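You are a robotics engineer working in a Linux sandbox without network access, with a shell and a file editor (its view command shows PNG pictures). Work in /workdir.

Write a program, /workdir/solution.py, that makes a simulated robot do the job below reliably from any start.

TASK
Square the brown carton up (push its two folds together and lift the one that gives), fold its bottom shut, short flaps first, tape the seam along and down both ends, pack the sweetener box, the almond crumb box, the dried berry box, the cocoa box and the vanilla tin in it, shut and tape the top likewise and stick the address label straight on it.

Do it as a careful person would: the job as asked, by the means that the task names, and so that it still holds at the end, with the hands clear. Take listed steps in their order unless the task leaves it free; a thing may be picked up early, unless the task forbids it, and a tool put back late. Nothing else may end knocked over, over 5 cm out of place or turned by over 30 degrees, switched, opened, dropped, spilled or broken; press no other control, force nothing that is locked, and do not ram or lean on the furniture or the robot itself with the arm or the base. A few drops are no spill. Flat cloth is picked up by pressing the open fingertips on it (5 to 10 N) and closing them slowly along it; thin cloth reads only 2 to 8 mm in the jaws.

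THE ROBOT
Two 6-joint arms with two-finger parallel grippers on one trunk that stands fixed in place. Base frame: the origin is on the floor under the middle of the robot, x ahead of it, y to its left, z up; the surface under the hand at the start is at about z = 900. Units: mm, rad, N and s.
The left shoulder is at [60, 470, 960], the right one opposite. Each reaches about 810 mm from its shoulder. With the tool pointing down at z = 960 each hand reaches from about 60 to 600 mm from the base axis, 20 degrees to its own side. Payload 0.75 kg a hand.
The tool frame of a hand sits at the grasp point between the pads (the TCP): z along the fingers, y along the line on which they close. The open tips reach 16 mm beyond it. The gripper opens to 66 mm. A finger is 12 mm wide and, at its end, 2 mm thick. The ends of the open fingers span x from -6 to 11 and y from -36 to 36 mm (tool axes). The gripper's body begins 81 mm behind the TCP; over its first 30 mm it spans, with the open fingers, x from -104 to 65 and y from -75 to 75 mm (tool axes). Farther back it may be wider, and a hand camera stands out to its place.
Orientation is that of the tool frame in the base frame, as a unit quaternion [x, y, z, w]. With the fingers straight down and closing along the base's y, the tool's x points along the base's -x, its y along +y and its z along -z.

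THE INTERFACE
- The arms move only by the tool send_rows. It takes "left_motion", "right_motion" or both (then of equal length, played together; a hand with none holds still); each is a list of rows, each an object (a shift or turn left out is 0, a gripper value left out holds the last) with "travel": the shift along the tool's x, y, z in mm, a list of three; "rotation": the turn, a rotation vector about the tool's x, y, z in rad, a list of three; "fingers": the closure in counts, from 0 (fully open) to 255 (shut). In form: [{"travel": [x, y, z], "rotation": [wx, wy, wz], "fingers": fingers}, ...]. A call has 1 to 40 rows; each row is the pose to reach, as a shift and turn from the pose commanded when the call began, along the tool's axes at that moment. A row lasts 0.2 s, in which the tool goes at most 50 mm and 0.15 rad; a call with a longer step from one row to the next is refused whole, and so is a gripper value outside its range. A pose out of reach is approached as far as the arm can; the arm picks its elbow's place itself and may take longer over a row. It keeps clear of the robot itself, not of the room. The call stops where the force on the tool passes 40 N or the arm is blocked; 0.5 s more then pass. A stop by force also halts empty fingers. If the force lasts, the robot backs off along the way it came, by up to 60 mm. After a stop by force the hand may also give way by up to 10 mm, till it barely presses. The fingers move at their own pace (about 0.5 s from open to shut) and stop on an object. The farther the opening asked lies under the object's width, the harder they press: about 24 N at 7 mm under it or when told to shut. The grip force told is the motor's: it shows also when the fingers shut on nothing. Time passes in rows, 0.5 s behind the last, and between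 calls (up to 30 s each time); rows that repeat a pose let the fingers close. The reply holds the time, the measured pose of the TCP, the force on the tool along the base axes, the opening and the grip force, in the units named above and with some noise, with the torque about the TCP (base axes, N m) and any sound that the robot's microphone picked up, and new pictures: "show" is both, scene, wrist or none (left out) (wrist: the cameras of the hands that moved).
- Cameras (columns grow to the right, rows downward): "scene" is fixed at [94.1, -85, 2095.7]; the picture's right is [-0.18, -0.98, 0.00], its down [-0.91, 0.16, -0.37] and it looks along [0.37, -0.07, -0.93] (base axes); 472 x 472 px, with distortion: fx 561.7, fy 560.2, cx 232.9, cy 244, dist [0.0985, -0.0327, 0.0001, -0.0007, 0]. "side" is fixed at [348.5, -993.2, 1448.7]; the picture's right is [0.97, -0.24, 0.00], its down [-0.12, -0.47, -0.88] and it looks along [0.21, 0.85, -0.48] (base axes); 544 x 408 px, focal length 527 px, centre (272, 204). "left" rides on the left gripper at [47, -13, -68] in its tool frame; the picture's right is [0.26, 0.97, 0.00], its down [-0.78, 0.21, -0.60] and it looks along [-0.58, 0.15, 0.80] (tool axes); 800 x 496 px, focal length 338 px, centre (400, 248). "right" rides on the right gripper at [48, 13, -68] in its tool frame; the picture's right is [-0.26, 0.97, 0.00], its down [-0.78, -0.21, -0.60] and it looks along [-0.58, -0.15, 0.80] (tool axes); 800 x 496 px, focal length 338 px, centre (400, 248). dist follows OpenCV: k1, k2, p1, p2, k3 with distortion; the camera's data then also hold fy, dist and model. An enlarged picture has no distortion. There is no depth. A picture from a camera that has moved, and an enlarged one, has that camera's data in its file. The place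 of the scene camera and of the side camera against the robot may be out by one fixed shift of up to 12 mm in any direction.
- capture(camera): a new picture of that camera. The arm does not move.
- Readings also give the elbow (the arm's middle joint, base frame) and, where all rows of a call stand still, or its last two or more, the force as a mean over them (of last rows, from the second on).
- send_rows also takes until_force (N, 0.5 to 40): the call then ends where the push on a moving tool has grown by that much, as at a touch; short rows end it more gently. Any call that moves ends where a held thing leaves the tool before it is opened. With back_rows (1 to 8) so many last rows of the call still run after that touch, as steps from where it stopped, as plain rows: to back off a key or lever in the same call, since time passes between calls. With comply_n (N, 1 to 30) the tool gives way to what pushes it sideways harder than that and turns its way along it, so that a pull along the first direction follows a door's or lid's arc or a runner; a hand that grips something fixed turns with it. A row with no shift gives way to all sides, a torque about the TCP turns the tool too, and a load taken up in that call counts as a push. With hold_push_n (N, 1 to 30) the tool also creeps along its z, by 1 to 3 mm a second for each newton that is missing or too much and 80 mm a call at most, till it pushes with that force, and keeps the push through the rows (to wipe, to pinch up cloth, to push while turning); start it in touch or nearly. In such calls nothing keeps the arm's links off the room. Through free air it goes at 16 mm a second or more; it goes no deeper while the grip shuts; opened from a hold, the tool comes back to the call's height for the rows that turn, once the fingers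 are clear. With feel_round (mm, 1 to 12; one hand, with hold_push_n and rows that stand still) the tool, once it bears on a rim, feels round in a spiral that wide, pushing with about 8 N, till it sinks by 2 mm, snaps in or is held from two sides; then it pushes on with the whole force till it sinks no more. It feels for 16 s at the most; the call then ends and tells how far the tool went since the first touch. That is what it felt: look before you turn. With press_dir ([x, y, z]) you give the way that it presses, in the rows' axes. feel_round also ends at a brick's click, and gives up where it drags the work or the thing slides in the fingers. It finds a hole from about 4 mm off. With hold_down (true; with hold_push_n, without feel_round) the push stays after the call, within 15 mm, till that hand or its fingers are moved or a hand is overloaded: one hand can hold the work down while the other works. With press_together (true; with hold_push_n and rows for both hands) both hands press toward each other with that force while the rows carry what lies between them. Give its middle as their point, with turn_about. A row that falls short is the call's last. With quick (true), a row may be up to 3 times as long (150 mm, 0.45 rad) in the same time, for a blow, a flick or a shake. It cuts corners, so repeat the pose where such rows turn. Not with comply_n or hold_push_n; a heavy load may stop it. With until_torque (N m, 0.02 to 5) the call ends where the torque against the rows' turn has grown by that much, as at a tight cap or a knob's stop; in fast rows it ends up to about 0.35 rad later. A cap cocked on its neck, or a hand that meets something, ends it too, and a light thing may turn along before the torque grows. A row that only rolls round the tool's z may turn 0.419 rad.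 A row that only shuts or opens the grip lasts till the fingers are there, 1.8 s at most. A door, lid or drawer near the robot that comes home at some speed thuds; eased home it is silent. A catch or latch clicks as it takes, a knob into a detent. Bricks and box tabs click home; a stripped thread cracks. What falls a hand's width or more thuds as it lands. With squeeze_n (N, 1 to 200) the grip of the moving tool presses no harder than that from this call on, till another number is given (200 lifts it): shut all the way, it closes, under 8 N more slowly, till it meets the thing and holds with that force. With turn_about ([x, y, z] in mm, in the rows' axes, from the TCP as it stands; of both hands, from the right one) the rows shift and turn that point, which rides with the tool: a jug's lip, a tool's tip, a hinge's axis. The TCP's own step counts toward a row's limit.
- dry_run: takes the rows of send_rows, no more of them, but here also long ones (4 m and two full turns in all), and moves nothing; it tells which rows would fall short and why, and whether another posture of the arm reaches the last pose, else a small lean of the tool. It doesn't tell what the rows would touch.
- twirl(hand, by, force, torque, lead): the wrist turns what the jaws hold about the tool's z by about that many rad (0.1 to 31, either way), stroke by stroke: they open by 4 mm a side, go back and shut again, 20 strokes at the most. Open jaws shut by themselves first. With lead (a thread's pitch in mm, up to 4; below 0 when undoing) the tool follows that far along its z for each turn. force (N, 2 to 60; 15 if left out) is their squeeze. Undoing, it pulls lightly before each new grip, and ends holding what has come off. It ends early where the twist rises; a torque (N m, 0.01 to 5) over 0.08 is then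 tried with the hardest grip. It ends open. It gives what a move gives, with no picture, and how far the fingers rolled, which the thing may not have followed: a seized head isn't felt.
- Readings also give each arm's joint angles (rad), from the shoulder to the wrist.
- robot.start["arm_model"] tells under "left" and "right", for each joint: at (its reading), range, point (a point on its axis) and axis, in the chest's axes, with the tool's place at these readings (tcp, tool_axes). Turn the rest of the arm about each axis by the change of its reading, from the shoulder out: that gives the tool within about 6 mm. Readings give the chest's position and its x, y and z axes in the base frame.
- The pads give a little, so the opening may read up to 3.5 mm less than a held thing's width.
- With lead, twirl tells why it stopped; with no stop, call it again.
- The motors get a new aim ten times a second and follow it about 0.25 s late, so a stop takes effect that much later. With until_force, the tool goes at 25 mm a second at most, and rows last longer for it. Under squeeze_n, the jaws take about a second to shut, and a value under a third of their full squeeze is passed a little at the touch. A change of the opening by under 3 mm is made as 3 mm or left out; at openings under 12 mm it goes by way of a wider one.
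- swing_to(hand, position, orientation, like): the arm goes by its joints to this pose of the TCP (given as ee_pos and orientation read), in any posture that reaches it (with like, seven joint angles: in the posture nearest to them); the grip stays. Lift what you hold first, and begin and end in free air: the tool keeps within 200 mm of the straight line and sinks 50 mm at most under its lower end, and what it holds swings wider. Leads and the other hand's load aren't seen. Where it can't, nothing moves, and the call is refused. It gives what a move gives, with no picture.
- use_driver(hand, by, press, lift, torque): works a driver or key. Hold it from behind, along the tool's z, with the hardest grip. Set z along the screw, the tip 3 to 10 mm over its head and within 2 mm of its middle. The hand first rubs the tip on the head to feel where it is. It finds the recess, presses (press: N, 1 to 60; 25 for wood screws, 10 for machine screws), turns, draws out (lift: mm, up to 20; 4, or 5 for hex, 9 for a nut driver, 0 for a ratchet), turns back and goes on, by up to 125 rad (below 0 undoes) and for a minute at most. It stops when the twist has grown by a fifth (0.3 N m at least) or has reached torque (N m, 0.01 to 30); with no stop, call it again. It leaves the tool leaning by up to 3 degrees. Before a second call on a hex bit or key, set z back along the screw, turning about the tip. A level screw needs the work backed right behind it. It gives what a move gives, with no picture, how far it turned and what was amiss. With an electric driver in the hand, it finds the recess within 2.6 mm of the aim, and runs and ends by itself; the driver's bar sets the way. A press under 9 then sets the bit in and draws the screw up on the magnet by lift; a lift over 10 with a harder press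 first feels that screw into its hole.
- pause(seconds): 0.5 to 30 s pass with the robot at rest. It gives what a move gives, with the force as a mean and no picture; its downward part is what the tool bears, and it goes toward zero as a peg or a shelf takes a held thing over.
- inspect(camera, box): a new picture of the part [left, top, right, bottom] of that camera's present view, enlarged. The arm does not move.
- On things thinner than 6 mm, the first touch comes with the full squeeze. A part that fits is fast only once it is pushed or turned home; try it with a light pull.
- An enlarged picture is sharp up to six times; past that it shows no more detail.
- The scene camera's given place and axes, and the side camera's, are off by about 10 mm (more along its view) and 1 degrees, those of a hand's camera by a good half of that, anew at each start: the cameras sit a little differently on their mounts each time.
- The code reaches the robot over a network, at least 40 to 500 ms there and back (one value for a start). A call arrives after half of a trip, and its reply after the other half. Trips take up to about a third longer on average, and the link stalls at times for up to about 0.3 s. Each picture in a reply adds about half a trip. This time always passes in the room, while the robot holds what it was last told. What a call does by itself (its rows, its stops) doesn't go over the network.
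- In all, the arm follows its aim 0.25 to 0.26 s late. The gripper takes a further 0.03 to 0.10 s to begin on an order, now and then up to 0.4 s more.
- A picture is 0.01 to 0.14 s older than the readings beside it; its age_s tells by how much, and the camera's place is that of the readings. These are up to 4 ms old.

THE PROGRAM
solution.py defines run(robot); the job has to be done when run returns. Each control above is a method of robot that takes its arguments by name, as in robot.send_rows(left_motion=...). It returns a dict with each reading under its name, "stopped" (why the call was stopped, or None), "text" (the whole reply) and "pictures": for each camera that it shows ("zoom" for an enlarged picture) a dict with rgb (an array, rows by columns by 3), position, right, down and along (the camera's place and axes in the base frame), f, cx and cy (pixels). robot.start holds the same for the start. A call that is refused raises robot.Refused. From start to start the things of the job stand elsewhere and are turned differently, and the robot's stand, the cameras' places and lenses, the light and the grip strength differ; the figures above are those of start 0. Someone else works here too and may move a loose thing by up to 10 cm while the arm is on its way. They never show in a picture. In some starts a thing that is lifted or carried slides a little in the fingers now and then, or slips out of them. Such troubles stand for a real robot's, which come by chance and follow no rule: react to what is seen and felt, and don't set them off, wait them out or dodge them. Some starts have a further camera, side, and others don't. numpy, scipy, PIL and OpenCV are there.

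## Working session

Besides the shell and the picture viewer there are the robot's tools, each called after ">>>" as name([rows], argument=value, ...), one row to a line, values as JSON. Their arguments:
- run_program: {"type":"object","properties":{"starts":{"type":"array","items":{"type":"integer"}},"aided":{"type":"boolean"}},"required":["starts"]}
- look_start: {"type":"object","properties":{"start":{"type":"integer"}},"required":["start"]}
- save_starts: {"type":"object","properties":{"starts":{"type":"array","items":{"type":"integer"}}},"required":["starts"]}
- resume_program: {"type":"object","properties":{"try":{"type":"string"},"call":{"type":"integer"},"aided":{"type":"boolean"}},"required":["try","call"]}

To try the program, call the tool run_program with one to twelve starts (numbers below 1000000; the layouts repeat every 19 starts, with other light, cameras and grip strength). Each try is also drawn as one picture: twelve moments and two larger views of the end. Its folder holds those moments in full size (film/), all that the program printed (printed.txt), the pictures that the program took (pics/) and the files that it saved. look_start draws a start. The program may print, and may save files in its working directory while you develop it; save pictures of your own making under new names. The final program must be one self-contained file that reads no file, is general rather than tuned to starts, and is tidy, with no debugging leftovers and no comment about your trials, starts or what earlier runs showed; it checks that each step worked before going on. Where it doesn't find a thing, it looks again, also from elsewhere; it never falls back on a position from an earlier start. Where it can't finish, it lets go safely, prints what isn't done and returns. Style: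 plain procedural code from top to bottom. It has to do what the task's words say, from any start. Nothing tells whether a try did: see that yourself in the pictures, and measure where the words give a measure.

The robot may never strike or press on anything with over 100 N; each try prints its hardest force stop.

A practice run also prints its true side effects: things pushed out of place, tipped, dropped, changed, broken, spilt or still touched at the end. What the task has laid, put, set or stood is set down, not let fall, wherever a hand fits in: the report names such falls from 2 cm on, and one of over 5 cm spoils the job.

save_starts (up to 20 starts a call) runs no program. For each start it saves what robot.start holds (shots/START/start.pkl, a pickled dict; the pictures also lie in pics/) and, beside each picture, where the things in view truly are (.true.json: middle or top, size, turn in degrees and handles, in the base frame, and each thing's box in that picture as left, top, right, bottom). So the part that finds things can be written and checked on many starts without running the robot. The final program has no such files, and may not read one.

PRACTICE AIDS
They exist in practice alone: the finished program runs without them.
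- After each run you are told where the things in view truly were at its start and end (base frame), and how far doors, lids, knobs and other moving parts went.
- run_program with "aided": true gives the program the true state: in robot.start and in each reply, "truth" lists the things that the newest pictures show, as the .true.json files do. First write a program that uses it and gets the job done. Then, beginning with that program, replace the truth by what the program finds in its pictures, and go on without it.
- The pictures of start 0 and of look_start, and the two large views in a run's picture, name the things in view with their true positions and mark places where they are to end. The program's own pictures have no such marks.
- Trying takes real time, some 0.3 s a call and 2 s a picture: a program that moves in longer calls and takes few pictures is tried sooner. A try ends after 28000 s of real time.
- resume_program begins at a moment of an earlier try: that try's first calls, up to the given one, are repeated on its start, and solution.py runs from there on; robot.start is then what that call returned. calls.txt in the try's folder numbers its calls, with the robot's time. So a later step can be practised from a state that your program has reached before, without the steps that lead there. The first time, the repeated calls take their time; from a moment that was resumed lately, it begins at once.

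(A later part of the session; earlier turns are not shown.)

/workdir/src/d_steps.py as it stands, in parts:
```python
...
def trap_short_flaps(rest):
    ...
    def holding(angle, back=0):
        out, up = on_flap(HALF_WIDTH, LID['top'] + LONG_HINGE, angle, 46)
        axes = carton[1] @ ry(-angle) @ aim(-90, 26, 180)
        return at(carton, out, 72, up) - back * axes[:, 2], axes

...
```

```bash
cd /workdir && cat src/e_tape.py && cat src/f_pack.py
```

```text
# ---------------------------------------------------------------- taping

GRIP = aim(0, 46, 180)                             # the right hand's axes in the gun's frame
UPRIGHT = vec([0, 0, -1], [0, -1, 0], [-1, 0, 0])  # the upright gun's axes in the carton's frame
HOLDING_FORCE = 21.0
ROLLER_OUT = HALF_LENGTH + CARD / 2 + ROLLER_RADIUS  # from the carton's middle to the roller on an end wall
LEFT_LEAN, RIGHT_LEAN = -84, 44   # how the gun leans on the carton's ends


def at_handle(gun, rise=0):
    return at(gun, *HANDLE) + rise * UP, gun[1] @ GRIP


def graspable(gun):
    """The gun's frame, turned about the handle as far as the wrist's range demands."""
    for turn in (0, -4, 4, -8, 8, -12, 12):
        turned = at(gun, *HANDLE) - gun[1] @ rz(turn) @ HANDLE, gun[1] @ rz(turn)
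        if all(reachable('right', *at_handle(turned, rise)) for rise in (0, 150)):
            return turned
    raise Failed('the tape gun is out of reach')


def take_gun():
    for _ in range(3):
        S['gun'] = gun = graspable(see_gun())
        swing(right=(*at_handle(gun, 150), OPEN))
        move(right=at_handle(gun, 55))
        settle('right')
        dev_wrist('right', 'gun')  #D
        move(speed=12, right=at_handle(gun))
        settle('right')
        jaws('right', 0)
        rep('right', 'gun'); tell('gun')  #D
        if holds('right', 22.5):
            S['right'].update(lever=GRIP.T @ (ROLLER - HANDLE), centre=GRIP.T @ (ROLL / 2 - HANDLE), weight=GUN_WEIGHT)
            move(speed=20, right=at_handle(gun, 150))
            rep('right', 'lifted'); tell('gun')  #D
            if holds('right', 22.5):
                return
        S['right'].update(EMPTY)
        move(right=[(*goal('right')[:2], OPEN), at_handle(gun, 150)])
        park('right')
    raise Failed('the tape gun could not be taken')


def put_gun_back():
    swing(speed=35, right=at_handle(S['gun'], 210))
    move(right=at_handle(S['gun'], 40))
    move(speed=8, right=at_handle(S['gun'], 6))
    S['right'].update(EMPTY)
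    move(speed=4, right=at_handle(S['gun'], 2))
    rep('right', 'gun down'); tell('gun')  #D
    jaws('right', OPEN)
    move(speed=20, right=at_handle(S['gun'], 150))
    tell('gun', 'left')  #D
    park('right')


def roller_at(along, height, lean, press=(0, 0), across=0, turn=0):
    """The right hand with the gun's roller at a place in the carton's frame, pressing along and up.

    The gun gives in the fingers under that force, so the hand turns on by as much.
    """
    force, axes = vec(0, *press), S['carton'][1] @ rz(turn)
    held = between(*S['held'], np.clip(lean / RIGHT_LEAN, 0, 1))
    moment = np.cross(rx(lean) @ UPRIGHT @ (ROLLER - HANDLE), force)[0]
    p = at(S['carton'], across, along, height) - axes @ rx(lean) @ UPRIGHT @ held[1].T @ at(held, *ROLLER)
    return p, axes @ rx(lean + moment * GUN_GIVE) @ UPRIGHT @ held[1].T, 0, axes @ force


def find_roller(end):
    """Holds the gun as for the lid and as for the right end, and looks how it sits in the hand each time."""
    lid = LID[end]
    S['held'] = [(-GRIP.T @ HANDLE, GRIP.T)] * 2
    swing(speed=35, right=roller_at(-220, lid + 70, 10))
    for k, place in enumerate(((-165, lid + 30, 0), (-160, lid - 20, RIGHT_LEAN))):
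        move(right=roller_at(*place))
        (tips, R), (origin, axes) = where('right'), S['held'][k]
        origin, axes = see_held_gun((tips + R @ origin, R @ axes))
        S['held'][k:] = [((origin - tips) @ R, R.T @ axes)] * (2 - k)
        print('   held', GRIP @ at(S['held'][k], *ROLLER) + HANDLE - ROLLER, np.degrees(rotvec(GRIP @ S['held'][k][1])))  #D


def roll(along, height, lean, press=(0, 0), follow=0.0, across=0, turn=0, speed=7):
    """Takes the roller to a place and gives how much farther it gets, along and up, than in free air.

    By the share to follow, the later places shift to where the pressed surface is felt to be.
    """
    S['roller'] = along, height, lean
    across, along, height = S['felt'] - S['free'] + (across + norm(press) * 0.7, along, height)
    move(speed=speed, spin=5, keep_trim=True, right=roller_at(along, height, lean, press, across, turn))
    ahead = lag('right') @ S['carton'][1] - S['free']
    dev_roller((*S['roller'], press, turn, S['felt'], S['free']))  #D
    require(holds('right', 25), 'the tape gun slipped')
    require(norm(ahead) < 30, 'the tape gun is caught')
    if not any(press):
        S['free'] = S['free'] + np.clip(ahead, -6, 6)
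    elif follow:
        direction = unit(vec(0, *press))
        S['felt'] = S['felt'] + follow * direction * np.clip(ahead @ direction, -9, 9)
    return ahead[1:]


def rips():
    """How many lengths of tape were heard to come off the roll."""
    return S['heard'].count('rip')


def roll_on_end(side, heights, lengths, newtons, turn):
    """Rolls over an end wall, and to and fro with the gun turned a little till enough tape is heard to stick."""
    lean, before = LEFT_LEAN if side > 0 else RIGHT_LEAN, rips() - S['on ends'][side]
    for way, harder, across, more_turn in ((1, 0, 0, 0), (-1, 0.7, 5, 4 * side), (1, 0.7, -5, -4 * side),
                                           (-1, 1.2, 9, 0), (1, 1.2, 0, 8 * side)):
        for height in heights[::way]:
            if way > 0 or rips() < before + lengths:
                roll(side * ROLLER_OUT, height, lean, (-side * (newtons + harder), 0), 0.8, across, turn + more_turn)
        S['on ends'][side] = rips() - before
        if S['on ends'][side] >= lengths:
            return


def roll_up_right_end(lid):
    """Rolls up the end wall until the roller runs over the edge."""
    roll(-ROLLER_OUT - 14, lid - 42, RIGHT_LEAN)
    roll_on_end(-1, lid - vec(42, 36, 22, 12), 2, 4.5, 0)
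    for height in range(-4, 46, 7):
        ahead = roll(-ROLLER_OUT, lid + height, RIGHT_LEAN, (4.5, 0))
        if ahead[0] > 9:
            S['felt'][2] = np.clip(height + ahead[1] - ROLLER_RADIUS - 4, -15, 25)
            return
    raise Failed('the tape gun missed the edge of the lid')


def roll_on_lid(lid, along, lean, follow=1.0, across=0, harder=0):
    return roll(along, lid + ROLLER_RADIUS, lean, (0, -np.interp(lean, (10, 30), (6, 4.5)) - harder), follow, across)


def roll_along_lid(lid, bare, *places):
    """Rolls from the first place through the others, and goes back where a bare part isn't heard to take tape."""
    across = harder = 0
    for last, place in zip(places, places[1:]):
        before = rips()
        roll_on_lid(lid, *place, 1, across, harder)
        for retry in ((across, 1.3), (8, 1.3), (-8, 1.3)):
            if rips() == before and any(last[0] - 10 < along < place[0] for along in bare):
                for way_point in (last, place):
                    roll_on_lid(lid, *way_point, 0.5, *retry)
                if rips() > before:
                    across, harder = retry


def roll_down_left_end(lid):
    """Rolls off the lid's edge and down the end wall, and tips the blade onto the tape."""
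    level = roll_on_lid(lid, 90, -14, 0)
    for along in range(99, 160, 9):
        ahead = roll_on_lid(lid, along, -14, 0)
        if (ahead - level) @ (1, -1) > 8:
            break
    S['felt'][1] += np.clip(along + ahead[0] - ROLLER_OUT, -22, 28)
    ckpt('edge')  #D
    roll(ROLLER_OUT + 12, lid + 4, -35, speed=10)
    roll(ROLLER_OUT + 18, lid - 4, LEFT_LEAN, speed=10)
    for height in lid - vec(11, 21, 31, 41):
        roll(ROLLER_OUT + 16, height, LEFT_LEAN, turn=2)
        before = rips()
        if roll(ROLLER_OUT, height, LEFT_LEAN, (-4, 0), turn=2)[0] > -7:
            S['on ends'][1] += rips() - before
            break
    roll_on_end(1, height - vec(1, 16, 32, 46), 3, 5, 2)
    ckpt('cut')  #D
    for lean in (-60, -42, -36, -30, -24, -18):
        roll(ROLLER_OUT, height - 44, lean, (-3, 0), speed=12)
        if 'snap' in S['heard']:
            break


def withdraw_gun(lid):
    """Takes the gun off the carton and away to the right, and then the left hand."""
    along, height, lean = S['roller']
    if abs(along) >= ROLLER_OUT:
        along = np.sign(along) * (ROLLER_OUT + 25) + S['felt'][1]
        move(speed=8, keep_trim=True, right=roller_at(along, height + S['felt'][2], lean))
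    move(speed=20, right=[roller_at(along, lid + 45, -48 if along > 90 else lean, across=-25 * (along > 0)),
                          roller_at(min(along, -60), lid + 70, 0), roller_at(-220, lid + 70, 10)])
    move(speed=12, left=[(where('left')[0], *goal('left')[1:3]), back_off('left', 30, 12), back_off('left', 45, 50)])
    cart('taped')  #D
    park('left')


def hold_seam(end):
    """Presses both long flaps shut near the left end, with a finger of the left hand on each."""
    point, R = at(S['carton'], 0, 72, LID[end]), S['carton'][1] @ aim(-90, 33)
    swing(left=above('left', (point, R, 56), 100))
    move(speed=15, left=(point + 58 * UP, R))
    settle('left', within=3)
    move(speed=7, left=[(point + 36 * UP, R), (point + 5 * UP, R, 56, -9 * UP), (point + 8 * UP, R, 36, -12 * UP)])
    press_down('left', HOLDING_FORCE)
    rel('left', 'seam'); cart()  #D


def hold_far_flap(end):
    """Moves the left hand out of the gun's way, to press on the far flap."""
    point, R = at(S['carton'], 58, 60, LID[end] + 3), S['carton'][1] @ aim(-134, 31)
    move(speed=12, left=[(where('left')[0], *goal('left')[1:3]), (where('left')[0] + 25 * UP, goal('left')[1], 24)])
    cart('let go')  #D
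    move(speed=20, spin=8, left=[(at(S['carton'], 30, 95, LID[end] + 35), S['carton'][1] @ aim(-105, 35)),
                                 (point + 20 * UP, R)])
    settle('left', within=3)
    move(speed=7, left=[(point + 4 * UP, R), (point + 4 * UP, R, 24, -8 * UP)])
    press_down('left', HOLDING_FORCE - 4)
    rel('left', 'far flap'); cart()  #D


def lay_tape(end, bare):
    """Rolls the tape up the right end, along the seam and down the left end, and cuts it there."""
    lid = LID[end]
    S.update(felt=np.zeros(3), free=np.zeros(3), roller=(-ROLLER_OUT - 18, lid - 42, RIGHT_LEAN))
    move(speed=15, right=roller_at(*S['roller']))
    settle('right', within=3)
    hold_seam(end)
    ckpt('hover' + end)  #D
    S['heard'].clear()
    try:
        roll_up_right_end(lid)
        roll(-78, lid + ROLLER_RADIUS + 14, 32)
        roll_on_lid(lid, -76, 30)
        roll_along_lid(lid, bare, (-76, 30), (-50, 18), (-22, 6), (6, 0))
        hold_far_flap(end)
        roll_along_lid(lid, bare, (6, 0), (34, -6), (62, -10), (88, -14))
        roll_down_left_end(lid)
    except Failed as trouble:
        print('Taping was broken off:', trouble)
    print('   heard', rips(), S['on ends'], 'snap' in S['heard'])  #D
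    withdraw_gun(lid)


def tape(end):
    """Tapes the seam, and goes over it again where the tape is seen or heard to be missing."""
    bare, long = np.arange(-95, 100, 10), 53
    S['on ends'] = {-1: 0, 1: 0}
    for _ in range(3):
        bring_to(S['bench'], end, 90, long)
        take_gun()
        try:
            find_roller(end)
            ckpt('gun' + end)  #D
            lay_tape(end, bare)
        finally:
            put_gun_back()
        dev_show(end, 'taped')  #D
        bare, long = see_bare_seam(end)
        if not len(bare) and min(S['on ends'].values()) >= 2:
            return
    raise Failed(f'the {end} could not be taped all along')
# ---------------------------------------------------------------- turning the carton over

def turn_over():
    """Clamps the carton by its ends, just under its centre of gravity, and rolls it over in the air.

    The right fingertips grip the card, as they stand square on it; the left ones only back it.
    """
    S['carton'] = see_carton('bottom', 90, 90)
    slide_to(S['turning'], 'bottom', by_end_walls)
    S['carton'] = carton = see_carton('bottom', 90, 90)
    pivot = 92

    def clamp(height, dip, roll, gap=0, force=0):
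        hands = by_end_walls(carton, height, gap, force)
        return {'left': by_end_walls(carton, height + 6, gap, force)['left'],
                'right': (hands['right'][0], carton[1] @ aim(90, dip, roll), *hands['right'][2:])}

    landing = LID['bottom'] - pivot
    swing(**clamp(210, 8, 270, 45))
    move(speed=20, **clamp(pivot, 8, 270, 18))
    settle('left', 'right')
    move(speed=5, keep_trim=True, **together([clamp(pivot, 8, 270), clamp(pivot, 8, 270, 0, 12)]))
    rel('left', 'clamp'); rel('right'); cart()  #D
    move(speed=10, keep_trim=True, **clamp(180, 0, 270, 0, 12))
    rel('left', 'lifted'); rel('right'); cart()  #D
    move(spin=6, keep_trim=True, **together(clamp(180, 0, roll, 0, 12) for roll in (225, 180, 135, 90)))
    cart('rolled')  #D
    move(speed=8, keep_trim=True, **together([clamp(115, 8, 90, 0, 12), clamp(landing - 5, 8, 90, 0, 12)]))
    rep('left', 'down'); rep('right'); cart()  #D
    move(speed=6, keep_trim=True, **together([clamp(landing, 8, 90), clamp(landing + 5, 8, 90, 22)]))
    cart('free')  #D
    move(**clamp(210, 8, 90, 45))
    park('left', 'right')
    require(S.get('dry') or T('brown carton')['centre'][2] < 965, 'not turned')  #D


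def splay_long_flaps():
    """Bends the top's long flaps outward to make room: the right hand pinches one, the left hooks the other."""
    S['carton'] = carton = see_carton('top', 0, 0)

    def bending(angle, gap, rise=0, newtons=0):
        far, near = (on_flap(HALF_WIDTH, LID['top'] + LONG_HINGE, -angle, *a) for a in ((56, -gap), (52 + rise,)))
        return {'left': (at(carton, far[0], 42, far[1] + rise), carton[1] @ aim(-100, 44), 0,
                         newtons * carton[1] @ vec(cos(angle), 0, -sin(angle))),
                'right': (at(carton, -near[0], 38, near[1]), carton[1] @ ry(-angle) @ aim(-90, 85))}

    swing(left=bending(0, 24, 70)['left'], right=(*bending(0, 24, 70)['right'], 44))
    move(speed=15, **bending(0, 24, 35))
    settle('left', 'right')
    move(speed=12, **bending(0, 24))
    jaws('right', 0)
    require(holds('right', CARD), 'a long flap could not be pinched')
    move(speed=6, spin=4, **together(bending(angle, 7, 0, min(6, angle / 3)) for angle in np.linspace(0, SPLAY / 0.58, 7)))
    wait(6)
    rep('left', 'splay'); rep('right'); cart()  #D
    move(speed=10, spin=5, **bending(SPLAY, 14))
    jaws('right', 26)
    move(speed=15, left=bending(SPLAY - 10, 24, 70)['left'], right=back_off('right', 70))
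    cart('splayed')  #D
    park('left', 'right')


# ---------------------------------------------------------------- packing

BITE, LEAN = 13, 13   # how far the fingertips reach under an item's top, and its lean as it goes in


def packing_grip(name):
    """A grip is the hand's turn against the item, its dip, its offset along the item and its lean sideways."""
    return 0, 76 if name.endswith('tin') else 63, 0, 0


def at_item(name, frame, grip, rise=0):
    turn, dip, offset, lean = grip
    return at(frame, offset, 0, ITEMS[name][0][2] - BITE) + rise * UP, frame[1] @ rx(lean) @ aim(turn, dip)


def ways_round(name, frame):
    """The frames in which an item looks the same."""
    turns = range(-60, 121, 15) if name.endswith('tin') else (0, 180)
    return [(frame[0], frame[1] @ rz(turn)) for turn in turns]


def room_for(hand, name, frame, grip, things):
    """The hand's clearance on its way down to an item; negative where it doesn't reach."""
    if not all(reachable(hand, *at_item(name, frame, grip, rise)) for rise in (0, 45)):
        return -99
    return min(clearance(hand, *at_item(name, frame, grip, rise), OPEN, things) for rise in (0, 30))


def direct_way(name, frame, things):
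    """The item's frame in which the right hand can take it for packing, if there is one."""
    rooms = [(room_for('right', name, way, packing_grip(name), things), way) for way in ways_round(name, frame)]
    room, way = max(rooms, key=lambda r: min(r[0], 12) - abs(wrap(heading(r[1][1][:, 0]) - 45)) / 100)
    return way if room > 5 else None


def free_spots(name, things):
    """Places where an item can stand, wholly on the board or wholly off it."""
    for x, y, turn in itertools.product(np.arange(S['edge'] + 60, 600, 20), range(-460, 260, 20), range(-60, 91, 15)):
        inside = BOARD[:2] / 2 - np.abs(local(S['board'], vec(x, y, 0))[:2])
        extent = np.abs(S['board'][1].T @ rz(turn))[:2, :2] @ ITEMS[name][0][:2] / 2
        if (inside > extent).all() or (inside < -extent - 15).any():
            yield flat_frame(x, y, turn, TABLE + BOARD[2] * (inside > 0).all())


def plan_relay(name, frame, things):
    """A hand, its grip and a spot, to bring an item to where the right hand can take it for packing."""
    size, picks = ITEMS[name][0], []
    later = [(turn, *packing_grip(name)[1:]) for turn in (-12, 12)]
    grips = itertools.product((0, 8, -8, 16, -16), (63, 55, 48, 42), (0, -size[0] / 4), (0, 9, -9))
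    for grip, hand, way in itertools.product(grips, SHOULDER, ways_round(name, frame)[::3 if size[0] == size[1] else 1]):
        room = room_for(hand, name, way, grip, things)
        if room > 3:
            picks.append((abs(grip[0]) / 2 - grip[1] / 6 - grip[2] / 7 + abs(grip[3]) / 3 - min(room, 14), hand, way, grip))
    spots = [spot for spot in sorted(free_spots(name, things), key=lambda spot: norm(spot[0] - frame[0]))
             if all(stretch('right', *at_item(name, spot, grip, 45)) < REACH - 8 for grip in later)]
    picks.sort(key=lambda pick: pick[0])
    for _, hand, way, grip in picks[:3] + picks[3::8]:
        for spot in spots:
            corners = vec([(*at(spot, x * size[0] / 2, y * size[1] / 2, 28), 0) for x in (-1, 0, 1) for y in (-1, 1)])
            if (room_for(hand, name, spot, grip, things[1:]) > 12 and min(distance(corners, t) for t in things) > 13
                    and all(room_for('right', name, spot, other, things[1:]) > 12 for other in later)):
                return hand, way, grip, spot
    raise Failed(f'the {name} is out of reach')


def pick(hand, name, frame, grip):
    """Takes an item and lifts it; tells whether the hand holds it."""
    size = ITEMS[name][0]
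    swing(**{hand: (*at_item(name, frame, grip, 150), OPEN)})
    move(**{hand: at_item(name, frame, grip, 40)})
    settle(hand)
    dev_wrist(hand, name)  #D
    move(speed=10, **{hand: at_item(name, frame, grip)})
    settle(hand)
    jaws(hand, 0)
    rep(hand, 'pick ' + name); tell(name)  #D
    if holds(hand, size[1]):
        S[hand]['weight'] = size.prod() / 150000
        move(speed=18, **{hand: at_item(name, frame, grip, 150)})
        tell(name, 'lifted')  #D
        if holds(hand, size[1]):
            return True
    S[hand].update(EMPTY)
    jaws(hand, OPEN)
    move(**{hand: at_item(name, frame, grip, 150)})
    park(hand)
    return False


def relay(name, things):
    hand, way, grip, spot = plan_relay(name, S[name], things)
    print('   relay', name, hand, grip, spot[0], round(heading(spot[1][:, 0])))  #D
    if not pick(hand, name, way, grip):
        return
    swing(speed=35, **{hand: at_item(name, spot, grip, 150)})
    move(**{hand: at_item(name, spot, grip, 14)})
    settle(hand)
    lower_until_stopped(hand, 35)
    S[hand].update(EMPTY)
    move(speed=5, **{hand: (where(hand)[0], goal(hand)[1])})
    jaws(hand, OPEN)
    S[name] = spot
    move(**{hand: at_item(name, spot, grip, 150)})
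    tell(name, 'relayed')  #D
    park(hand)


def put_in(name):
    """Lowers the item in the right hand to its place in the carton, leaning so that the fingers clear the wall."""
    size, (across, along) = ITEMS[name]

    def pose(share, rise):
        axes = S['carton'][1] @ ry(-np.sign(across) * LEAN * share) @ rz(-90 if along < 0 else 90)
        foot = at(S['carton'], across * share, along * (1 + share) / 2, FLOOR + size[1] / 2 * sin(LEAN))
        return at_item(name, (foot, axes), packing_grip(name), rise)

    move(right=above('right', goal('right'), 55))
    swing(speed=35, right=pose(0, 205))
    move(speed=18, right=[pose(0.2, 110), pose(0.7, 62), pose(1, 46)])
    settle('right')
    rep('right', 'over'); tell(name); cart(); snap('side', at(S['carton'], 0, 0, 130), 170, 'over_' + name[:5])  #D
    require(lag('right')[2] < 5, 'blocked')  #D
    move(speed=8, keep_trim=True, right=pose(1, 6))
    height = lower_until_stopped('right', 30, 4) - pose(1, 0)[0][2]
    rep('right', 'in %.1f' % height); tell(name); cart()  #D
    held = holds('right', size[1])
    S['right'].update(EMPTY)
    move(speed=5, right=(where('right')[0] + UP, goal('right')[1]))
    jaws('right', size[1] + 8)
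    move(speed=10, right=[pose(1, 25), pose(0.7, 62)])
    move(right=pose(0, 190))
    tell(name, 'packed'); cart()  #D
    park('right')
    return held


def pack(name):
    for _ in range(5):
        S['carton'] = see_carton('top', 0, -SPLAY)
        S[name] = see_item(name)
        things = surroundings(name) + carton_blocks('top', 0, -SPLAY)
        way = direct_way(name, S[name], things)
        if way is None:
            relay(name, things)
        elif pick('right', name, way, packing_grip(name)) and put_in(name):
            del S[name]
            return
    raise Failed(f'the {name} could not be packed')
```

```bash
cd /workdir && cat src/g_label.py && cat dev/truth.py dev/devlib.py dev/r1.py dev/mk.py dev/dry.py dev/u.py dev/f2.py dev/lg.sh
```

```text
# ---------------------------------------------------------------- the label

def peel_label():
    """Pinches the label's free end with the left hand and draws it off its feeder."""
    for _ in range(3):
        S['label'] = label = see_label()
        point, R = at(label, 15 - LABEL[0] / 2, 0, 0), label[1] @ aim(0, 25, 90)
        back = -label[1][:, 0]
        swing(left=(point + 60 * back + 110 * UP, R, 30))
        move(speed=20, left=(point + 32 * back + 14 * UP, R))
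        settle('left')
        move(speed=6, left=(point, R))
        settle('left')
        jaws('left', 0)
        move(speed=7, left=(point + 50 * back + 5 * UP, R))
        move(speed=12, left=(point + 100 * back + 65 * UP, R))
        rep('left', 'peeled'); tell('address'); dev_keep('peeled', label[0], 190); dev_wrist('left', 'peeled')  #D
        if label_is_off():
            return
        jaws('left', 30)
        park('left')
    raise Failed('the label could not be peeled off')


def stick_label():
    """Lays the label along the lid, pins it with the right hand while the left lets go, and smooths it."""
    S['carton'] = carton = see_carton('top', 90, 90)
    peel_label()
    lid, held = LID['top'], 52

    def laying(along, height, dip, opening=0):
        return at(carton, 0, along, lid + height), carton[1] @ aim(-90, dip, 90), opening

    def on_label(across, along, height, force=0):
        return at(carton, across, along, lid + height), carton[1] @ aim(40, 62), 0, -force * UP

    move(left=shifted('left', 60 * UP))
    swing(speed=30, left=laying(held + 20, 130, 15))
    move(speed=15, left=laying(held, 85, 15))
    settle('left')
    tell('address', 'over'); ckpt('label'); dev_keep('labelover', at(carton, 0, 0, 130), 150); dev_wrist('left', 'label')  #D
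    move(speed=7, left=[laying(held - 13, 50, 15), laying(held - 5, 25, 22), laying(held, 4, 24)])
    rep('left', 'laid'); tell('address'); snap('side', at(carton, 0, 0, 110), 150, 'laid')  #D
    swing(right=on_label(0, 0, 90))
    move(speed=15, right=on_label(0, 0, 14))
    move(speed=6, right=[on_label(0, 0, 2), on_label(0, 0, 2, 7)])
    move(left=laying(held, 9, 24, 11))
    move(speed=4, left=laying(held + 35, 9, 24, 11))
    tell('address', 'out')  #D
    move(speed=15, left=laying(held + 80, 70, 24, 11))
    park('left')
    for across, along in ((0, 52), (24, 52), (24, -36), (-24, -36), (-24, 52)):
        move(speed=14, right=[(where('right')[0] + 8 * UP, goal('right')[1]), on_label(across, along, 10)])
        move(speed=6, right=[on_label(across, along, 2), on_label(across, along, 2, 6)])
    move(speed=15, right=[(where('right')[0] + up * UP, goal('right')[1]) for up in (0, 90)])
    tell('address', 'stuck'); cart()  #D
    park('right')

# ---- perception by the true state (development)
def T(name): return S['truth'].get(name) or S['truth'].get('brown carton '+name)
def dev_keep(tag,P=None,rad=200,cam='scene',**more):
    "saves a picture with the truth and the readings, for offline work on the vision"
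    if S.get('dry'): return
    if P is None: p=note(S['robot'].capture(camera=cam))['pictures'][cam]
    else:
        c=S['dcams'][cam]; d=P-vec(c['position']); z=d@vec(c['along']); h,w=c['shape']
        u=vec(c['cx']+c['f']*(d@vec(c['right']))/z,c['cy']+c['f']*(d@vec(c['down']))/z); s=min(h/2,rad*c['f']/z)
        u=np.clip(u,[s,s],[w-s,h-s])
        p=note(S['robot'].inspect(camera=cam,box=[int(max(0,u[0]-s)),int(max(0,u[1]-s)),int(min(w,u[0]+s)),int(min(h,u[1]+s))]))['pictures']['zoom']
    p=dict(p); p['rgb']=cv2.imencode('.png',p['rgb'])[1]
    pickle.dump(dict(pic=p,now=S['now'],truth=S['truth'],hands={h:where(h) for h in SHOULDER},goals={h:goal(h) for h in SHOULDER},
        state={k:v for k,v in S.items() if k in ITEMS or k in('carton','board','label','gun','bench','packing')},**more),open(f"v_{S['calls']:03d}_{tag}.pkl",'wb'))
def dev_calibration():
    t=T('brown carton'); f=flat_frame(*t['centre'][:2],t['yaw']+90); cam=vec(S['dcams']['scene']['position']) if 'dcams' in S else vec(300,0,2100)
    spots=[at(f,20,5,8),at(f,20,-150,8),at(S['board'],10,-50,14)]
    dev_keep('all'); dev_keep('board',at(S['board'],0,0,40),230); dev_keep('gun',S['gun'][0],200); dev_keep('label',S['label'][0],130)
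    for k,g in enumerate(spots): dev_keep('bg%d'%k,g,110,spot=k)
    for h,R,todo in(('right',aim(0,15,-90),((1,230),(1,75),(0,75),(0,230),(2,170))),('left',aim(-75,20,-90),((2,260),(2,170),(0,140)))):
        for k,z in todo:
            g=spots[k]; p=g+(cam-g)*z/(cam-g)[2]
            if not reachable(h,p,R): print('   no calibration pose',h,k,z); continue
            swing(**{h:(p,R,0)}); dev_keep('tip',g,110,spot=k,hand=h)
        park(h)
def dev_fresh():
    if not S.get('dry'): wait(0.5)
def dev_noise(f,mm=2.0,deg=1.0):
    g=np.random.default_rng(S['calls']); return f[0]+vec(*g.normal(0,mm,2),0),rz(g.normal(0,deg))@f[1]
def dev_item(name):
    t=T(name); return flat_frame(*t['centre'][:2],wrap(t['yaw']+90,180),t['centre'][2]-ITEMS[name][0][2]/2)
def survey():
    park('left','right')
    if not T('red tape gun') and not S.get('dry'):
        swing(right=(vec(380,-600,1100),aim(0,70))); note(S['robot'].capture(camera='right')); park('right')
    for n in ITEMS: S[n]=dev_item(n)
    s=S['sweetener box']; S['board']=(at(s,-90,45,-14),s[1])
    S['edge']=330 if s[0][0]>590 else 280; S['label']=see_label(0); S['gun']=see_gun(0); dev_calibration()
def see_label(keep=1):
    if keep: dev_keep('label',S['label'][0],130)
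    t=T('address label'); return flat_frame(*t['centre'][:2],t['yaw']+90,TABLE+LABEL_HEIGHT)
def see_gun(keep=1):
    if keep: dev_keep('gun',S['gun'][0],200)
    t=T('red tape gun'); return flat_frame(*t['centre'][:2],t['yaw'],TABLE+GUN_HEIGHT)
def see_item(name):
    if S.get('dry'): return S[name]
    dev_keep('item',S[name][0],140,name=name)
    return dev_noise(dev_item(name))
def see_flat(expected=None):
    if S.get('dry') and expected: return expected
    t=T('brown carton'); f=flat_frame(*t['centre'][:2],t['yaw']+90)
    dev_keep('flat',at(f,0,-72,0),270)
    return dev_noise((at(f,0,105,0),f[1]))
def see_carton(end,*angles):
    if S.get('dry'): return S['carton']
    dev_keep('carton',at(S['carton'],0,0,100),210,end=end,angles=angles)
    f=true_frame(); print('    carton',f[0][:2],'psi %.1f'%heading(f[1][:,0])); cart()
    return dev_noise(f)
def dev_gun_true():
    t=T('red tape gun'); c,h=vec(t['centre']),vec(t['handles'][0])
    G=where('right')[1]@GRIP.T; want=unit(c-h); have=unit(G@vec(93.5,18.5,0))
    G=rot(np.cross(have,want))@G
    if abs(G[2,1])>.4: G=rot(want*(G[2,2]-cos(t['tilt']))/(np.cross(G[:,2],want)[2]))@G
    return c,G
def dev_roller(step=None):
    if S.get('dry'): return
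    o=''
    if 'red tape gun' in S['now']:
        c,G=dev_gun_true(); f=true_frame(); o='true %s yaw %.0f'%(local(f,c+G@ROLLER).round(),wrap(heading(-G[:,2])-heading(f[1][:,0])))
        o+=' lean %.0f moved %s %.0f'%(np.degrees(np.arctan2(*((G[:,0]@f[1])[1:]*(1,-1)))),local(S['carton'],f[0])[:2].round(),wrap(heading(f[1][:,0])-heading(S['carton'][1][:,0])))
    fl='' and ' '.join('%.0f'%t['now'] for n,t in sorted(S['now'].items()) if 'flap' in n and n.split()[2] in('front','back') and t['now']>30)
    print('  ',S['calls'],[round(float(a)) if np.ndim(a)==0 else vec(a).round().astype(int).tolist() for a in step],'lag',(lag('right')@S['carton'][1]).round(),o,'w',width('right'))
def see_held_gun(gun):
    if S.get('dry'): return gun
    dev_keep('roller',at(gun,70,-10,0),190,gun=gun); c,G=dev_gun_true()
    ray=unit(c+G@ROLLER-vec(S['dcams']['scene']['position'])); return c-ray*(ray@(c+G@ROLLER-at(gun,*ROLLER))),G
def label_is_off():
    return S.get('dry') or norm(vec(T('address label')['centre'])-S['label'][0])>30
def dev_show(end,tag):
    if S.get('dry'): return
    c=see_carton(end); snap('side',at(c,0,0,LID[end]-30),150,end+'_'+tag+'_side')
    swing(left=(at(c,0,200,LID[end]+30),c[1]@aim(-90,30),OPEN)); snap('left',None,0,end+'_'+tag+'_left'); park('left')
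def dev_wrist(hand,tag):
    dev_keep('wrist',cam=hand,hand=hand,name=tag)
def see_bare_seam(end):
    if S.get('dry'): return [],90
    S['on ends']={-1:3,1:3}
    require(min(T(w+' '+end+' flap')['now'] for w in('front','back'))>80,'not taped')
    return [],90
def see_flap(end,hand):
    if S.get('dry'):
        k='dryflap'+end+hand; S[k]=S.get(k,-1)+1
        return {'topleft':[-40,42,42,52],'topright':[-35,52]}.get(end+hand,[0,52])[S[k]]
    S['carton']=see_carton(end,90,52); return T(('front ' if (hand=='right')==(end=='bottom') else 'back ')+end+' flap')['now']
# ---- development aids
import pickle
from PIL import Image
np.set_printoptions(precision=1, suppress=True, linewidth=200)
def dev_note(r):
    S['now']={t['name']:t for t in r.get('truth',[])} if 'truth' in r else S.get('now',{})
    S.setdefault('truth',{}).update(S['now'])
    if r.get('stopped'): print('  STOP',S['calls'],r['stopped'])
    if r.get('heard'): print('  HEARD',S['calls'],r['heard'])
    if 'short' in r.get('text','').split('truth')[0]: print('  SHORT',S['calls'],[l for l in r['text'].split('\n') if 'short' in l][:2])
def dev_reach(h,p,R,q,q0):
    global Q_LOW,Q_HIGH
    a,b=Q_LOW,Q_HIGH; Q_LOW,Q_HIGH=a-9,b+9; print('  REACH',h,p,R[:,2]*100,round(stretch(h,p,R)),'from',q0,'to',inverse(h,p,within_reach(h,p,R))); Q_LOW,Q_HIGH=a,b
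def dev_path(paths): pass
def ckpt(name):
    st={k:v for k,v in S.items() if k not in('robot','read')}
    pickle.dump(st,open(f'ck_{name}.pkl','wb')); print('CKPT',name,S['calls'],'t',S['read'].get('t'))
def rep(h,tag=''):
    e=np.degrees(rotvec(where(h)[1]@goal(h)[1].T))
    print(S['calls'],tag,h[0],where(h)[0].round(),'lag',lag(h),'rot %.1f'%norm(e),'F',vec(S['read'][h+'_wrist_force']).astype(int),'w',width(h))
def cart(tag=''):
    o=['']
    for n,t in S.get('now',{}).items():
        if n=='brown carton': o[0]=f"C{vec(t['centre']).astype(int)} y{t['yaw']:.0f} t{t['tilt']}"
        elif n.startswith('brown carton') and 'now' in t and abs(t['now'])>=1.5:
            w=n.split(); o.append(w[2][0].upper()+w[3][0]+f"={t['now']:.0f}")
    print('   ',S['calls'],tag,' '.join(o[:1]+sorted(o[1:])))
def tell(word,tag=''):
    for n,t in S.get('now',{}).items():
        if word in n: print('   ',tag,n,t['centre'],t.get('yaw'),t.get('tilt'),t.get('handles',''))
def snap(cam,P=None,rad=200,name='s'):
    if S.get('dry') or cam not in S['dcams'] and P is not None: return
    if P is None: p=note(S['robot'].capture(camera=cam))['pictures'][cam]
    else:
        c=S['dcams'][cam]; d=P-vec(c['position']); z=d@vec(c['along']); h,w=c['shape']
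        u=vec(c['cx']+c['f']*(d@vec(c['right']))/z,c['cy']+c['f']*(d@vec(c['down']))/z); s=min(h/2,rad*c['f']/z); sx=s*w/h
        u=np.clip(u,[sx,s],[w-sx,h-s])
        p=note(S['robot'].inspect(camera=cam,box=[int(max(0,u[0]-sx)),int(max(0,u[1]-s)),int(min(w,u[0]+sx)),int(min(h,u[1]+s))]))['pictures']['zoom']
    Image.fromarray(p['rgb']).save(name+'.png')
def dev_begin(robot):
    S.update(robot=robot,read=dict(robot.start),heard=[],calls=0)
    if STATES: S.update(min(STATES,key=lambda st: norm(forward('right',st['right']['q'])[0]-where('right')[0])+norm(forward('left',st['left']['q'])[0]-where('left')[0])+sum(norm(vec(t['centre'])-vec(st['truth'][t['name']]['centre'])) for t in robot.start.get('truth',[]) if t['name'] in st['truth'] and 'centre' in t)))
    else:
        S['dcams']={k:{**{a:b for a,b in c.items() if a!='rgb'},'shape':c['rgb'].shape[:2]} for k,c in robot.start['pictures'].items() if k in('scene','side')}
        for h in SHOULDER: restart_arm(h)
    for h in SHOULDER: S[h]={**EMPTY,**S[h]}; S[h]['goal']=in_full(S[h]['goal'],S[h]['goal'])
    dev_note(robot.start)
import builtins
def dev_quiet():
    "prints go to log.txt; only CKPT/FAILED/STOP lines to stdout"
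    if S.get('dry'): return
    f=open('log.txt','w')
    def p(*a,**k):
        builtins.print(*a,file=f,flush=True)
        if str(a[0]).strip().startswith(('FAILED','STOP','!')): builtins.print(*a)
    globals()['print']=p
def true_frame():
    t=T('brown carton'); f=vec(t['centre'])*[1,1,0]; a=wrap(t['yaw']+90,180)
    ref=vec(S['now']['brown carton inside top']['centre']) if 'brown carton inside top' in S['now'] else S['carton'][0]
    o=min((f+s*73.5*rz(a)[:,0] for s in(1,-1)),key=lambda o:norm((o-ref)[:2])); return flat_frame(*o[:2],a)
def rel(h,tag=''):
    if not S.get('dry'): print('   ',tag,h[0],'in carton',local(true_frame(),where(h)[0]),'lag',lag(h)@S['carton'][1],'F',(vec(S['read'][h+'_wrist_force'])@S['carton'][1]).astype(int))
def moved():
    if not S.get('dry'): f=true_frame(); print('       carton moved',local(S['carton'],f[0])[:2],'turn %.1f'%wrap(heading(f[1][:,0])-heading(S['carton'][1][:,0])))
def run(robot):
    dev_begin(robot); dev_quiet()
    steps=[('survey',lambda:(survey(),plan_places())),('pinch',lambda:S.update(flat=pinch_upper_layer())),('open',lambda:push_folds_together(S['flat'])),
      ('crease',crease_corners),('stand',stand_bottom_up),('long',fold_bottom),('taped',lambda:tape('bottom')),
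      ('flipped',turn_over),('splayed',lambda:(bring_to(S['bench'],'top',0,0,25),splay_long_flaps(),bring_to(S['packing'],'top',0,-SPLAY)))]+[(n.split()[0],lambda n=n:pack(n)) for n in ITEMS]+[
      ('top',fold_top),('taped2',lambda:tape('top')),('labelled',stick_label)]
    try:
        name='pre'
        if 'PRE' in globals(): PRE()
        for k,(name,f) in enumerate(steps):
            if k<S.get('step',0): continue
            f(); S['step']=k+1; ckpt(name)
            if name==globals().get('UNTIL'): return
        dev_show('top','end')
    except Failed as e:
        if S.get('dry'): raise
        print('FAILED',name,e)
        if 'carton' in S: snap('scene',at(S['carton'],0,0,100),260,'fail_scene'); snap('side',at(S['carton'],0,0,100),220,'fail_side')
#!/usr/bin/env python3
"mk.py [run:ckpt ...] runner.py -> solution.py (src/a_base, vision given by $V, steps, devlib, runner)"
import sys,os,pickle,base64,zlib,glob
a=sys.argv[1:]; sts=[]
while ':' in a[0]:
    run,ck=a.pop(0).split(':'); d=sorted(glob.glob(f'/workdir/runs/{run}')+glob.glob(f'/workdir/runs/{run}_*'))[0]
    st=pickle.load(open(f'{d}/ck_{ck}.pkl','rb')); print(d.split('/')[-1],'call',st['calls']); sts.append(st)
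pre='import pickle,base64,zlib\nSTATES=pickle.loads(zlib.decompress(base64.b64decode(%r)))\n'%base64.b64encode(zlib.compress(pickle.dumps(sts))).decode()
fs=['src/a_base.py','src/b_world.py']+os.environ.get('V','dev/truth.py').split()+sorted(f[9:] for f in glob.glob('/workdir/src/[d-y]_*.py'))+['dev/devlib.py']+['dev/'+f for f in a]
open('/workdir/solution.py','w').write(pre+''.join(open('/workdir/'+f).read()+'\n' for f in fs))
"dry.py [starts]: runs ../solution.py against a kinematic stand-in; reports reach and clearance"
import sys,os,io,json,glob,pickle,contextlib,traceback,numpy as np
from scipy.spatial.transform import Rotation as Rot
src=open('/workdir/solution.py').read(); code=compile(src,'solution.py','exec'); L=src.split('\n')
os.makedirs('/tmp/dry',exist_ok=True); os.chdir('/tmp/dry')
ALL=os.environ.get('ALL'); OLD=('pinch_upper_layer','push_folds_together','touch_down')
V='-v' in sys.argv; starts=[int(a) for a in sys.argv[1:] if a!='-v'] or [0,1,2,3,4,5,6,7,8,9,10,11,12,14,15]
def segd(a,b,c,d):
    P=a+(b-a)*np.linspace(0,1,12)[:,None]; Q=c+(d-c)*np.linspace(0,1,12)[:,None]
    return np.linalg.norm(P[:,None]-Q[None],axis=2).min()
for s in starts:
    G={}; exec(code,G); S=G['S']
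    st=pickle.load(open(f'/workdir/shots/{s}/start.pkl','rb')); tr={}
    for f in glob.glob(f'/workdir/shots/{s}/pics/*.true.json'):
        t=json.load(open(f))
        for x in (t if isinstance(t,list) else t['things']): tr[x['name']]=x
    c=tr['sweetener box']['centre']
    tr.setdefault('red tape gun',{'name':'red tape gun','centre':[c[0]-92,c[1]-646,929],'yaw':0})
    st['truth']=list(tr.values()); clock=[0]
    class R:
        start=st
        class Refused(Exception): pass
        def rd(s):
            r={'text':'','stopped':None,'truth':[],'t':clock[0]}
            for h in('left','right'):
                p,Rm,w=S[h]['goal'][:3]; r[h+'_ee_pos']=p-Rm[:,2]*16; r[h+'_orientation']=Rot.from_matrix(Rm).as_quat(); r[h+'_joint angles']=np.insert(S[h]['q'],2,0); r[h+'_grip_width']=w
            return r
        def send_rows(s,**k): clock[0]+=.9+.2*len(next(iter(k.values()))); return s.rd()
        def pause(s,seconds): clock[0]+=seconds; return s.rd()
    worst={}
    def stepname():
        names=[f.name for f in traceback.extract_stack() if f.filename=='solution.py' and f.name not in('play','move','swing','jaws','settle','park','run','<lambda>','dry_roll')]
        return names[-1] if names else 'run'
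    def pts(h,p,Rm,w):
        P=G['hand_points'](h,w); P[:,:3]=p+P[:,:3]@Rm.T; q=G['inverse'](h,p,Rm)
        if q is not None:
            _,_,e,wr=G['forward'](h,q); P=np.vstack([P,[[*(wr+(e-wr)*t),38] for t in np.linspace(.1,1,8)]])
        return P
    def dev_path(paths):
        if 'gun' not in S: return
        nm=stepname(); n=len(next(iter(paths.values())))
        def put(k,d):
            if d<worst.get((nm,k),999): worst[nm,k]=d
        for i in sorted({*range(0,n,2),n-1}):
            P={}
            for h in('left','right'):
                p,Rm,w=G['in_full'](paths[h][i],S[h]['goal'])[:3] if h in paths else S[h]['goal'][:3]; R2=G['within_reach'](h,p,Rm); P[h]=pts(h,p,R2,w)
                if h in paths: put(h[0]+'lean',-np.degrees(np.linalg.norm(G['rotvec'](Rm.T@R2)))*10+30)
            put('arms',(np.linalg.norm(P['left'][:,None,:3]-P['right'][None,:,:3],axis=2)-P['left'][:,None,3]-P['right'][None,:,3]).min())
            fr=[f for f,_ in traceback.walk_stack(None) if f.f_code.co_name in('pick','relay','put_in')]; but=fr[0].f_locals['name'] if fr else None
            obs=dict(zip(['table','back','board','feeder','label','gun']+[n[:5] for n in G['ITEMS'] if n in S and n!=but],G['surroundings'](but)))
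            if nm in('take_gun','put_gun_back','lay_tape','roll','withdraw_gun','find_roller'): del obs['gun']
            if nm in('lay_tape','roll','withdraw_gun','find_roller') and 'right' in paths:
                p,Rm=paths['right'][i][:2]; Gm=Rm@G['GRIP'].T; o=p-Gm@G['HANDLE']
                gp=np.array([[*(o+Gm@G['vec'](37+54*np.cos(a),9+54*np.sin(a),z)),0] for a in np.arange(0,6.3,.4) for z in(-29,29)]+[[*(o+Gm@G['vec'](x,-18.6,0)),18] for x in(-140,-100,-60)]+[[*(o+Gm@G['vec'](141.5,-50.4,z)),12] for z in(-20,20)])
                for k,ob in obs.items(): put('G'+k,G['distance'](gp,ob))
                if nm=='find_roller': put('Gcarton',min(G['distance'](gp,b) for b in G['carton_blocks']('bottom' if S.get('step',0)<8 else 'top',90,52)))
                put('Gleft%d'%(round(G['local'](S['carton'],o+Gm@G['ROLLER'])[1]/20)*20),(np.linalg.norm(P['left'][:,None,:3]-gp[None,:,:3],axis=2)-P['left'][:,None,3]-gp[None,:,3]).min())
            if 'label' in nm: del obs['label']
            for h in paths:
                for k,o in obs.items(): put(h[0]+k,G['distance'](P[h][np.r_[12:72,84:len(P[h])]],o))
    G['dev_path']=dev_path
    G['holds']=lambda *a: True
    for f in('rep','cart','tell','snap','ckpt'): G[f]=lambda *a,**k: None
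    G['require']=lambda *a: None
    def low(hand,most,step=7):
        G['move'](**{hand:G['shifted'](hand,-G['UP']*most*.4)}); return G['goal'](hand)[0][2]
    G['lower_until_stopped']=low; roll0=G['roll']
    def dry_roll(a,h,l,*r,**k):
        roll0(a,h,l,*r,**k); S['heard']+=['rip']+['snap']*(l==-30); lid=171 if S.get('step',0)<8 else 101
        return np.array([10.,0]) if (l==44 and h>lid+9) or (l==-14 and a>108) else np.zeros(2)
    G['roll']=dry_roll
    see0=G['see_bare_seam']
    G['see_bare_seam']=lambda e:(S.update({'on ends':{1:3,-1:3}}),see0(e))[1]
    if 'dry_patch' in G: G['dry_patch'](G)
    S['dry']=True; out=io.StringIO(); msg='ok'
    try:
        with contextlib.redirect_stdout(out): G['run'](R())
    except Exception as e:
        tb=[f for f in traceback.extract_tb(e.__traceback__) if f.filename=='solution.py' and f.name not in('play','move','commands','<dictcomp>','run')]
        msg='FAIL '+repr(e)[:150]+''.join('\n     '+f.name+': '+L[f.lineno-1].strip()[:110] for f in tb[-2:])+''.join('\n   '+l for l in out.getvalue().split('\n') if 'REACH' in l)
    if V: print(out.getvalue())
    print(s,f"{S['calls']} calls {clock[0]:.0f}s",msg,' '.join(f'{a[:14]}/{b}={d:.0f}' if 'lean' not in b else f'{a[:14]}/{b}={(30-d)/10:.0f}' for (a,b),d in worst.items() if (ALL or a not in OLD) and d<(4 if 'table' in b else 22 if 'Gleft' in b else 10) and 'lean' not in b or (ALL or a not in OLD) and 'lean' in b and d<-40))
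UNTIL=None
def PRE():
    plan_places(); S['carton']=true_frame() if not S.get('dry') else S['carton']
#!/bin/bash
# lg.sh run [from-pattern [to-pattern]]
f=$(ls -d /workdir/runs/$1*/log.txt | head -1)
sed -n "/${2:-.}/,/${3:-NOSUCH}/p" $f | sed -E "s/ (${X:-Lb|Rb|Lw|Rw|Bt|Ft|Lt|Rt})=[-0-9]+//g; s/np.float64//g; s/  +/ /g; s/\[ /[/g; s/\. / /g; s/\.\]/]/g" | cut -c1-170
```

```bash
cd /workdir && sed -i 's/axes = carton\[1\] @ ry(-angle) @ aim(-90, 26, 180)/axes = carton[1] @ ry(-angle) @ aim(-90, 26)/' src/d_steps.py && python3 dev/mk.py r1.py u.py && time python3 dev/dry.py 15 6 0 14 8
```

```text
15 489 calls 1377s ok crease_long_fl/llean=10 roll/Gleft40=18 roll/Gleft60=10 roll/Gleft80=12 roll/Gleft100=18 roll/Gleft120=20 roll/Gleft140=19 withdraw_gun/rlean=13 withdraw_gun/Gleft120=20 splay_long_fla/llean=15 pick/llean=8 pick/lalmon=8 relay/llean=12 pick/rlean=10 peel_label/lfeeder=7
6 508 calls 1413s ok roll/Gleft40=18 roll/Gleft60=10 roll/Gleft80=12 roll/Gleft100=19 roll/Gleft120=20 withdraw_gun/rlean=17 withdraw_gun/Gleft120=20 relay/llean=10 pick/rlean=8 peel_label/lfeeder=7
0 503 calls 1411s ok crease_short_f/rlean=10 roll/Gleft40=18 roll/Gleft60=10 roll/Gleft80=12 roll/Gleft100=19 roll/Gleft120=20 roll/Gleft140=20 withdraw_gun/rlean=21 withdraw_gun/Gleft120=20 splay_long_fla/llean=11 pick/lalmon=8 relay/llean=11 pick/rlean=10 peel_label/lfeeder=7
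14 501 calls 1394s ok roll/Gleft40=18 roll/Gleft60=10 roll/Gleft80=12 roll/Gleft100=19 roll/Gleft120=20 withdraw_gun/rlean=17 withdraw_gun/Gleft120=20 pick/llean=8 relay/llean=8 peel_label/lfeeder=7
8 478 calls 1348s ok crease_long_fl/llean=14 hold_far_flap/llean=10 roll/Gleft40=18 roll/Gleft60=10 roll/Gleft80=12 roll/Gleft100=17 roll/Gleft120=16 roll/Gleft140=17 withdraw_gun/rlean=12 withdraw_gun/Gleft120=19 splay_long_fla/llean=19 pick/rlean=10 peel_label/lfeeder=7
real	1m1.582s
user	0m58.276s
sys	0m2.161s
```

```bash
cd /workdir && python3 dev/mk.py 085_start19:vanilla r1.py u.py
```

```text
085_start19 call 595
```

>>> resume_program(try="085_start19", call=595, aided=true)

```text
start 19: the simulator could not run this start; take another
```

```bash
cd /workdir && ls runs | tail -5 && ls runs/085_start19 | head -50 && tail -3 runs/085_start19/calls.txt
```

```text
082_start19
083_start19
084_start19
085_start19
086_start19
calls.txt
ck_almond.pkl
ck_cocoa.pkl
ck_dried.pkl
ck_splayed.pkl
ck_sweetener.pkl
ck_vanilla.pkl
film
film.png
log.txt
over_almon.png
over_cocoa.png
over_dried.png
over_sweet.png
over_vanil.png
pics
printed.txt
solution.py
v_275_carton.pkl
v_286_carton.pkl
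v_287_carton.pkl
v_301_carton.pkl
v_312_carton.pkl
v_313_carton.pkl
v_314_item.pkl
v_320_wrist.pkl
v_340_carton.pkl
v_341_item.pkl
v_347_wrist.pkl
v_370_carton.pkl
v_371_item.pkl
v_377_wrist.pkl
v_386_carton.pkl
v_387_item.pkl
v_393_wrist.pkl
v_412_carton.pkl
v_413_item.pkl
v_419_wrist.pkl
v_439_carton.pkl
v_440_item.pkl
v_446_wrist.pkl
v_466_carton.pkl
v_467_item.pkl
v_473_wrist.pkl
v_493_carton.pkl
v_494_item.pkl
v_499_wrist.pkl
v_516_carton.pkl
v_517_item.pkl
v_522_wrist.pkl
593 1066.9 s send_rows
594 1068.5 s send_rows
595 1073.9 s send_rows
```

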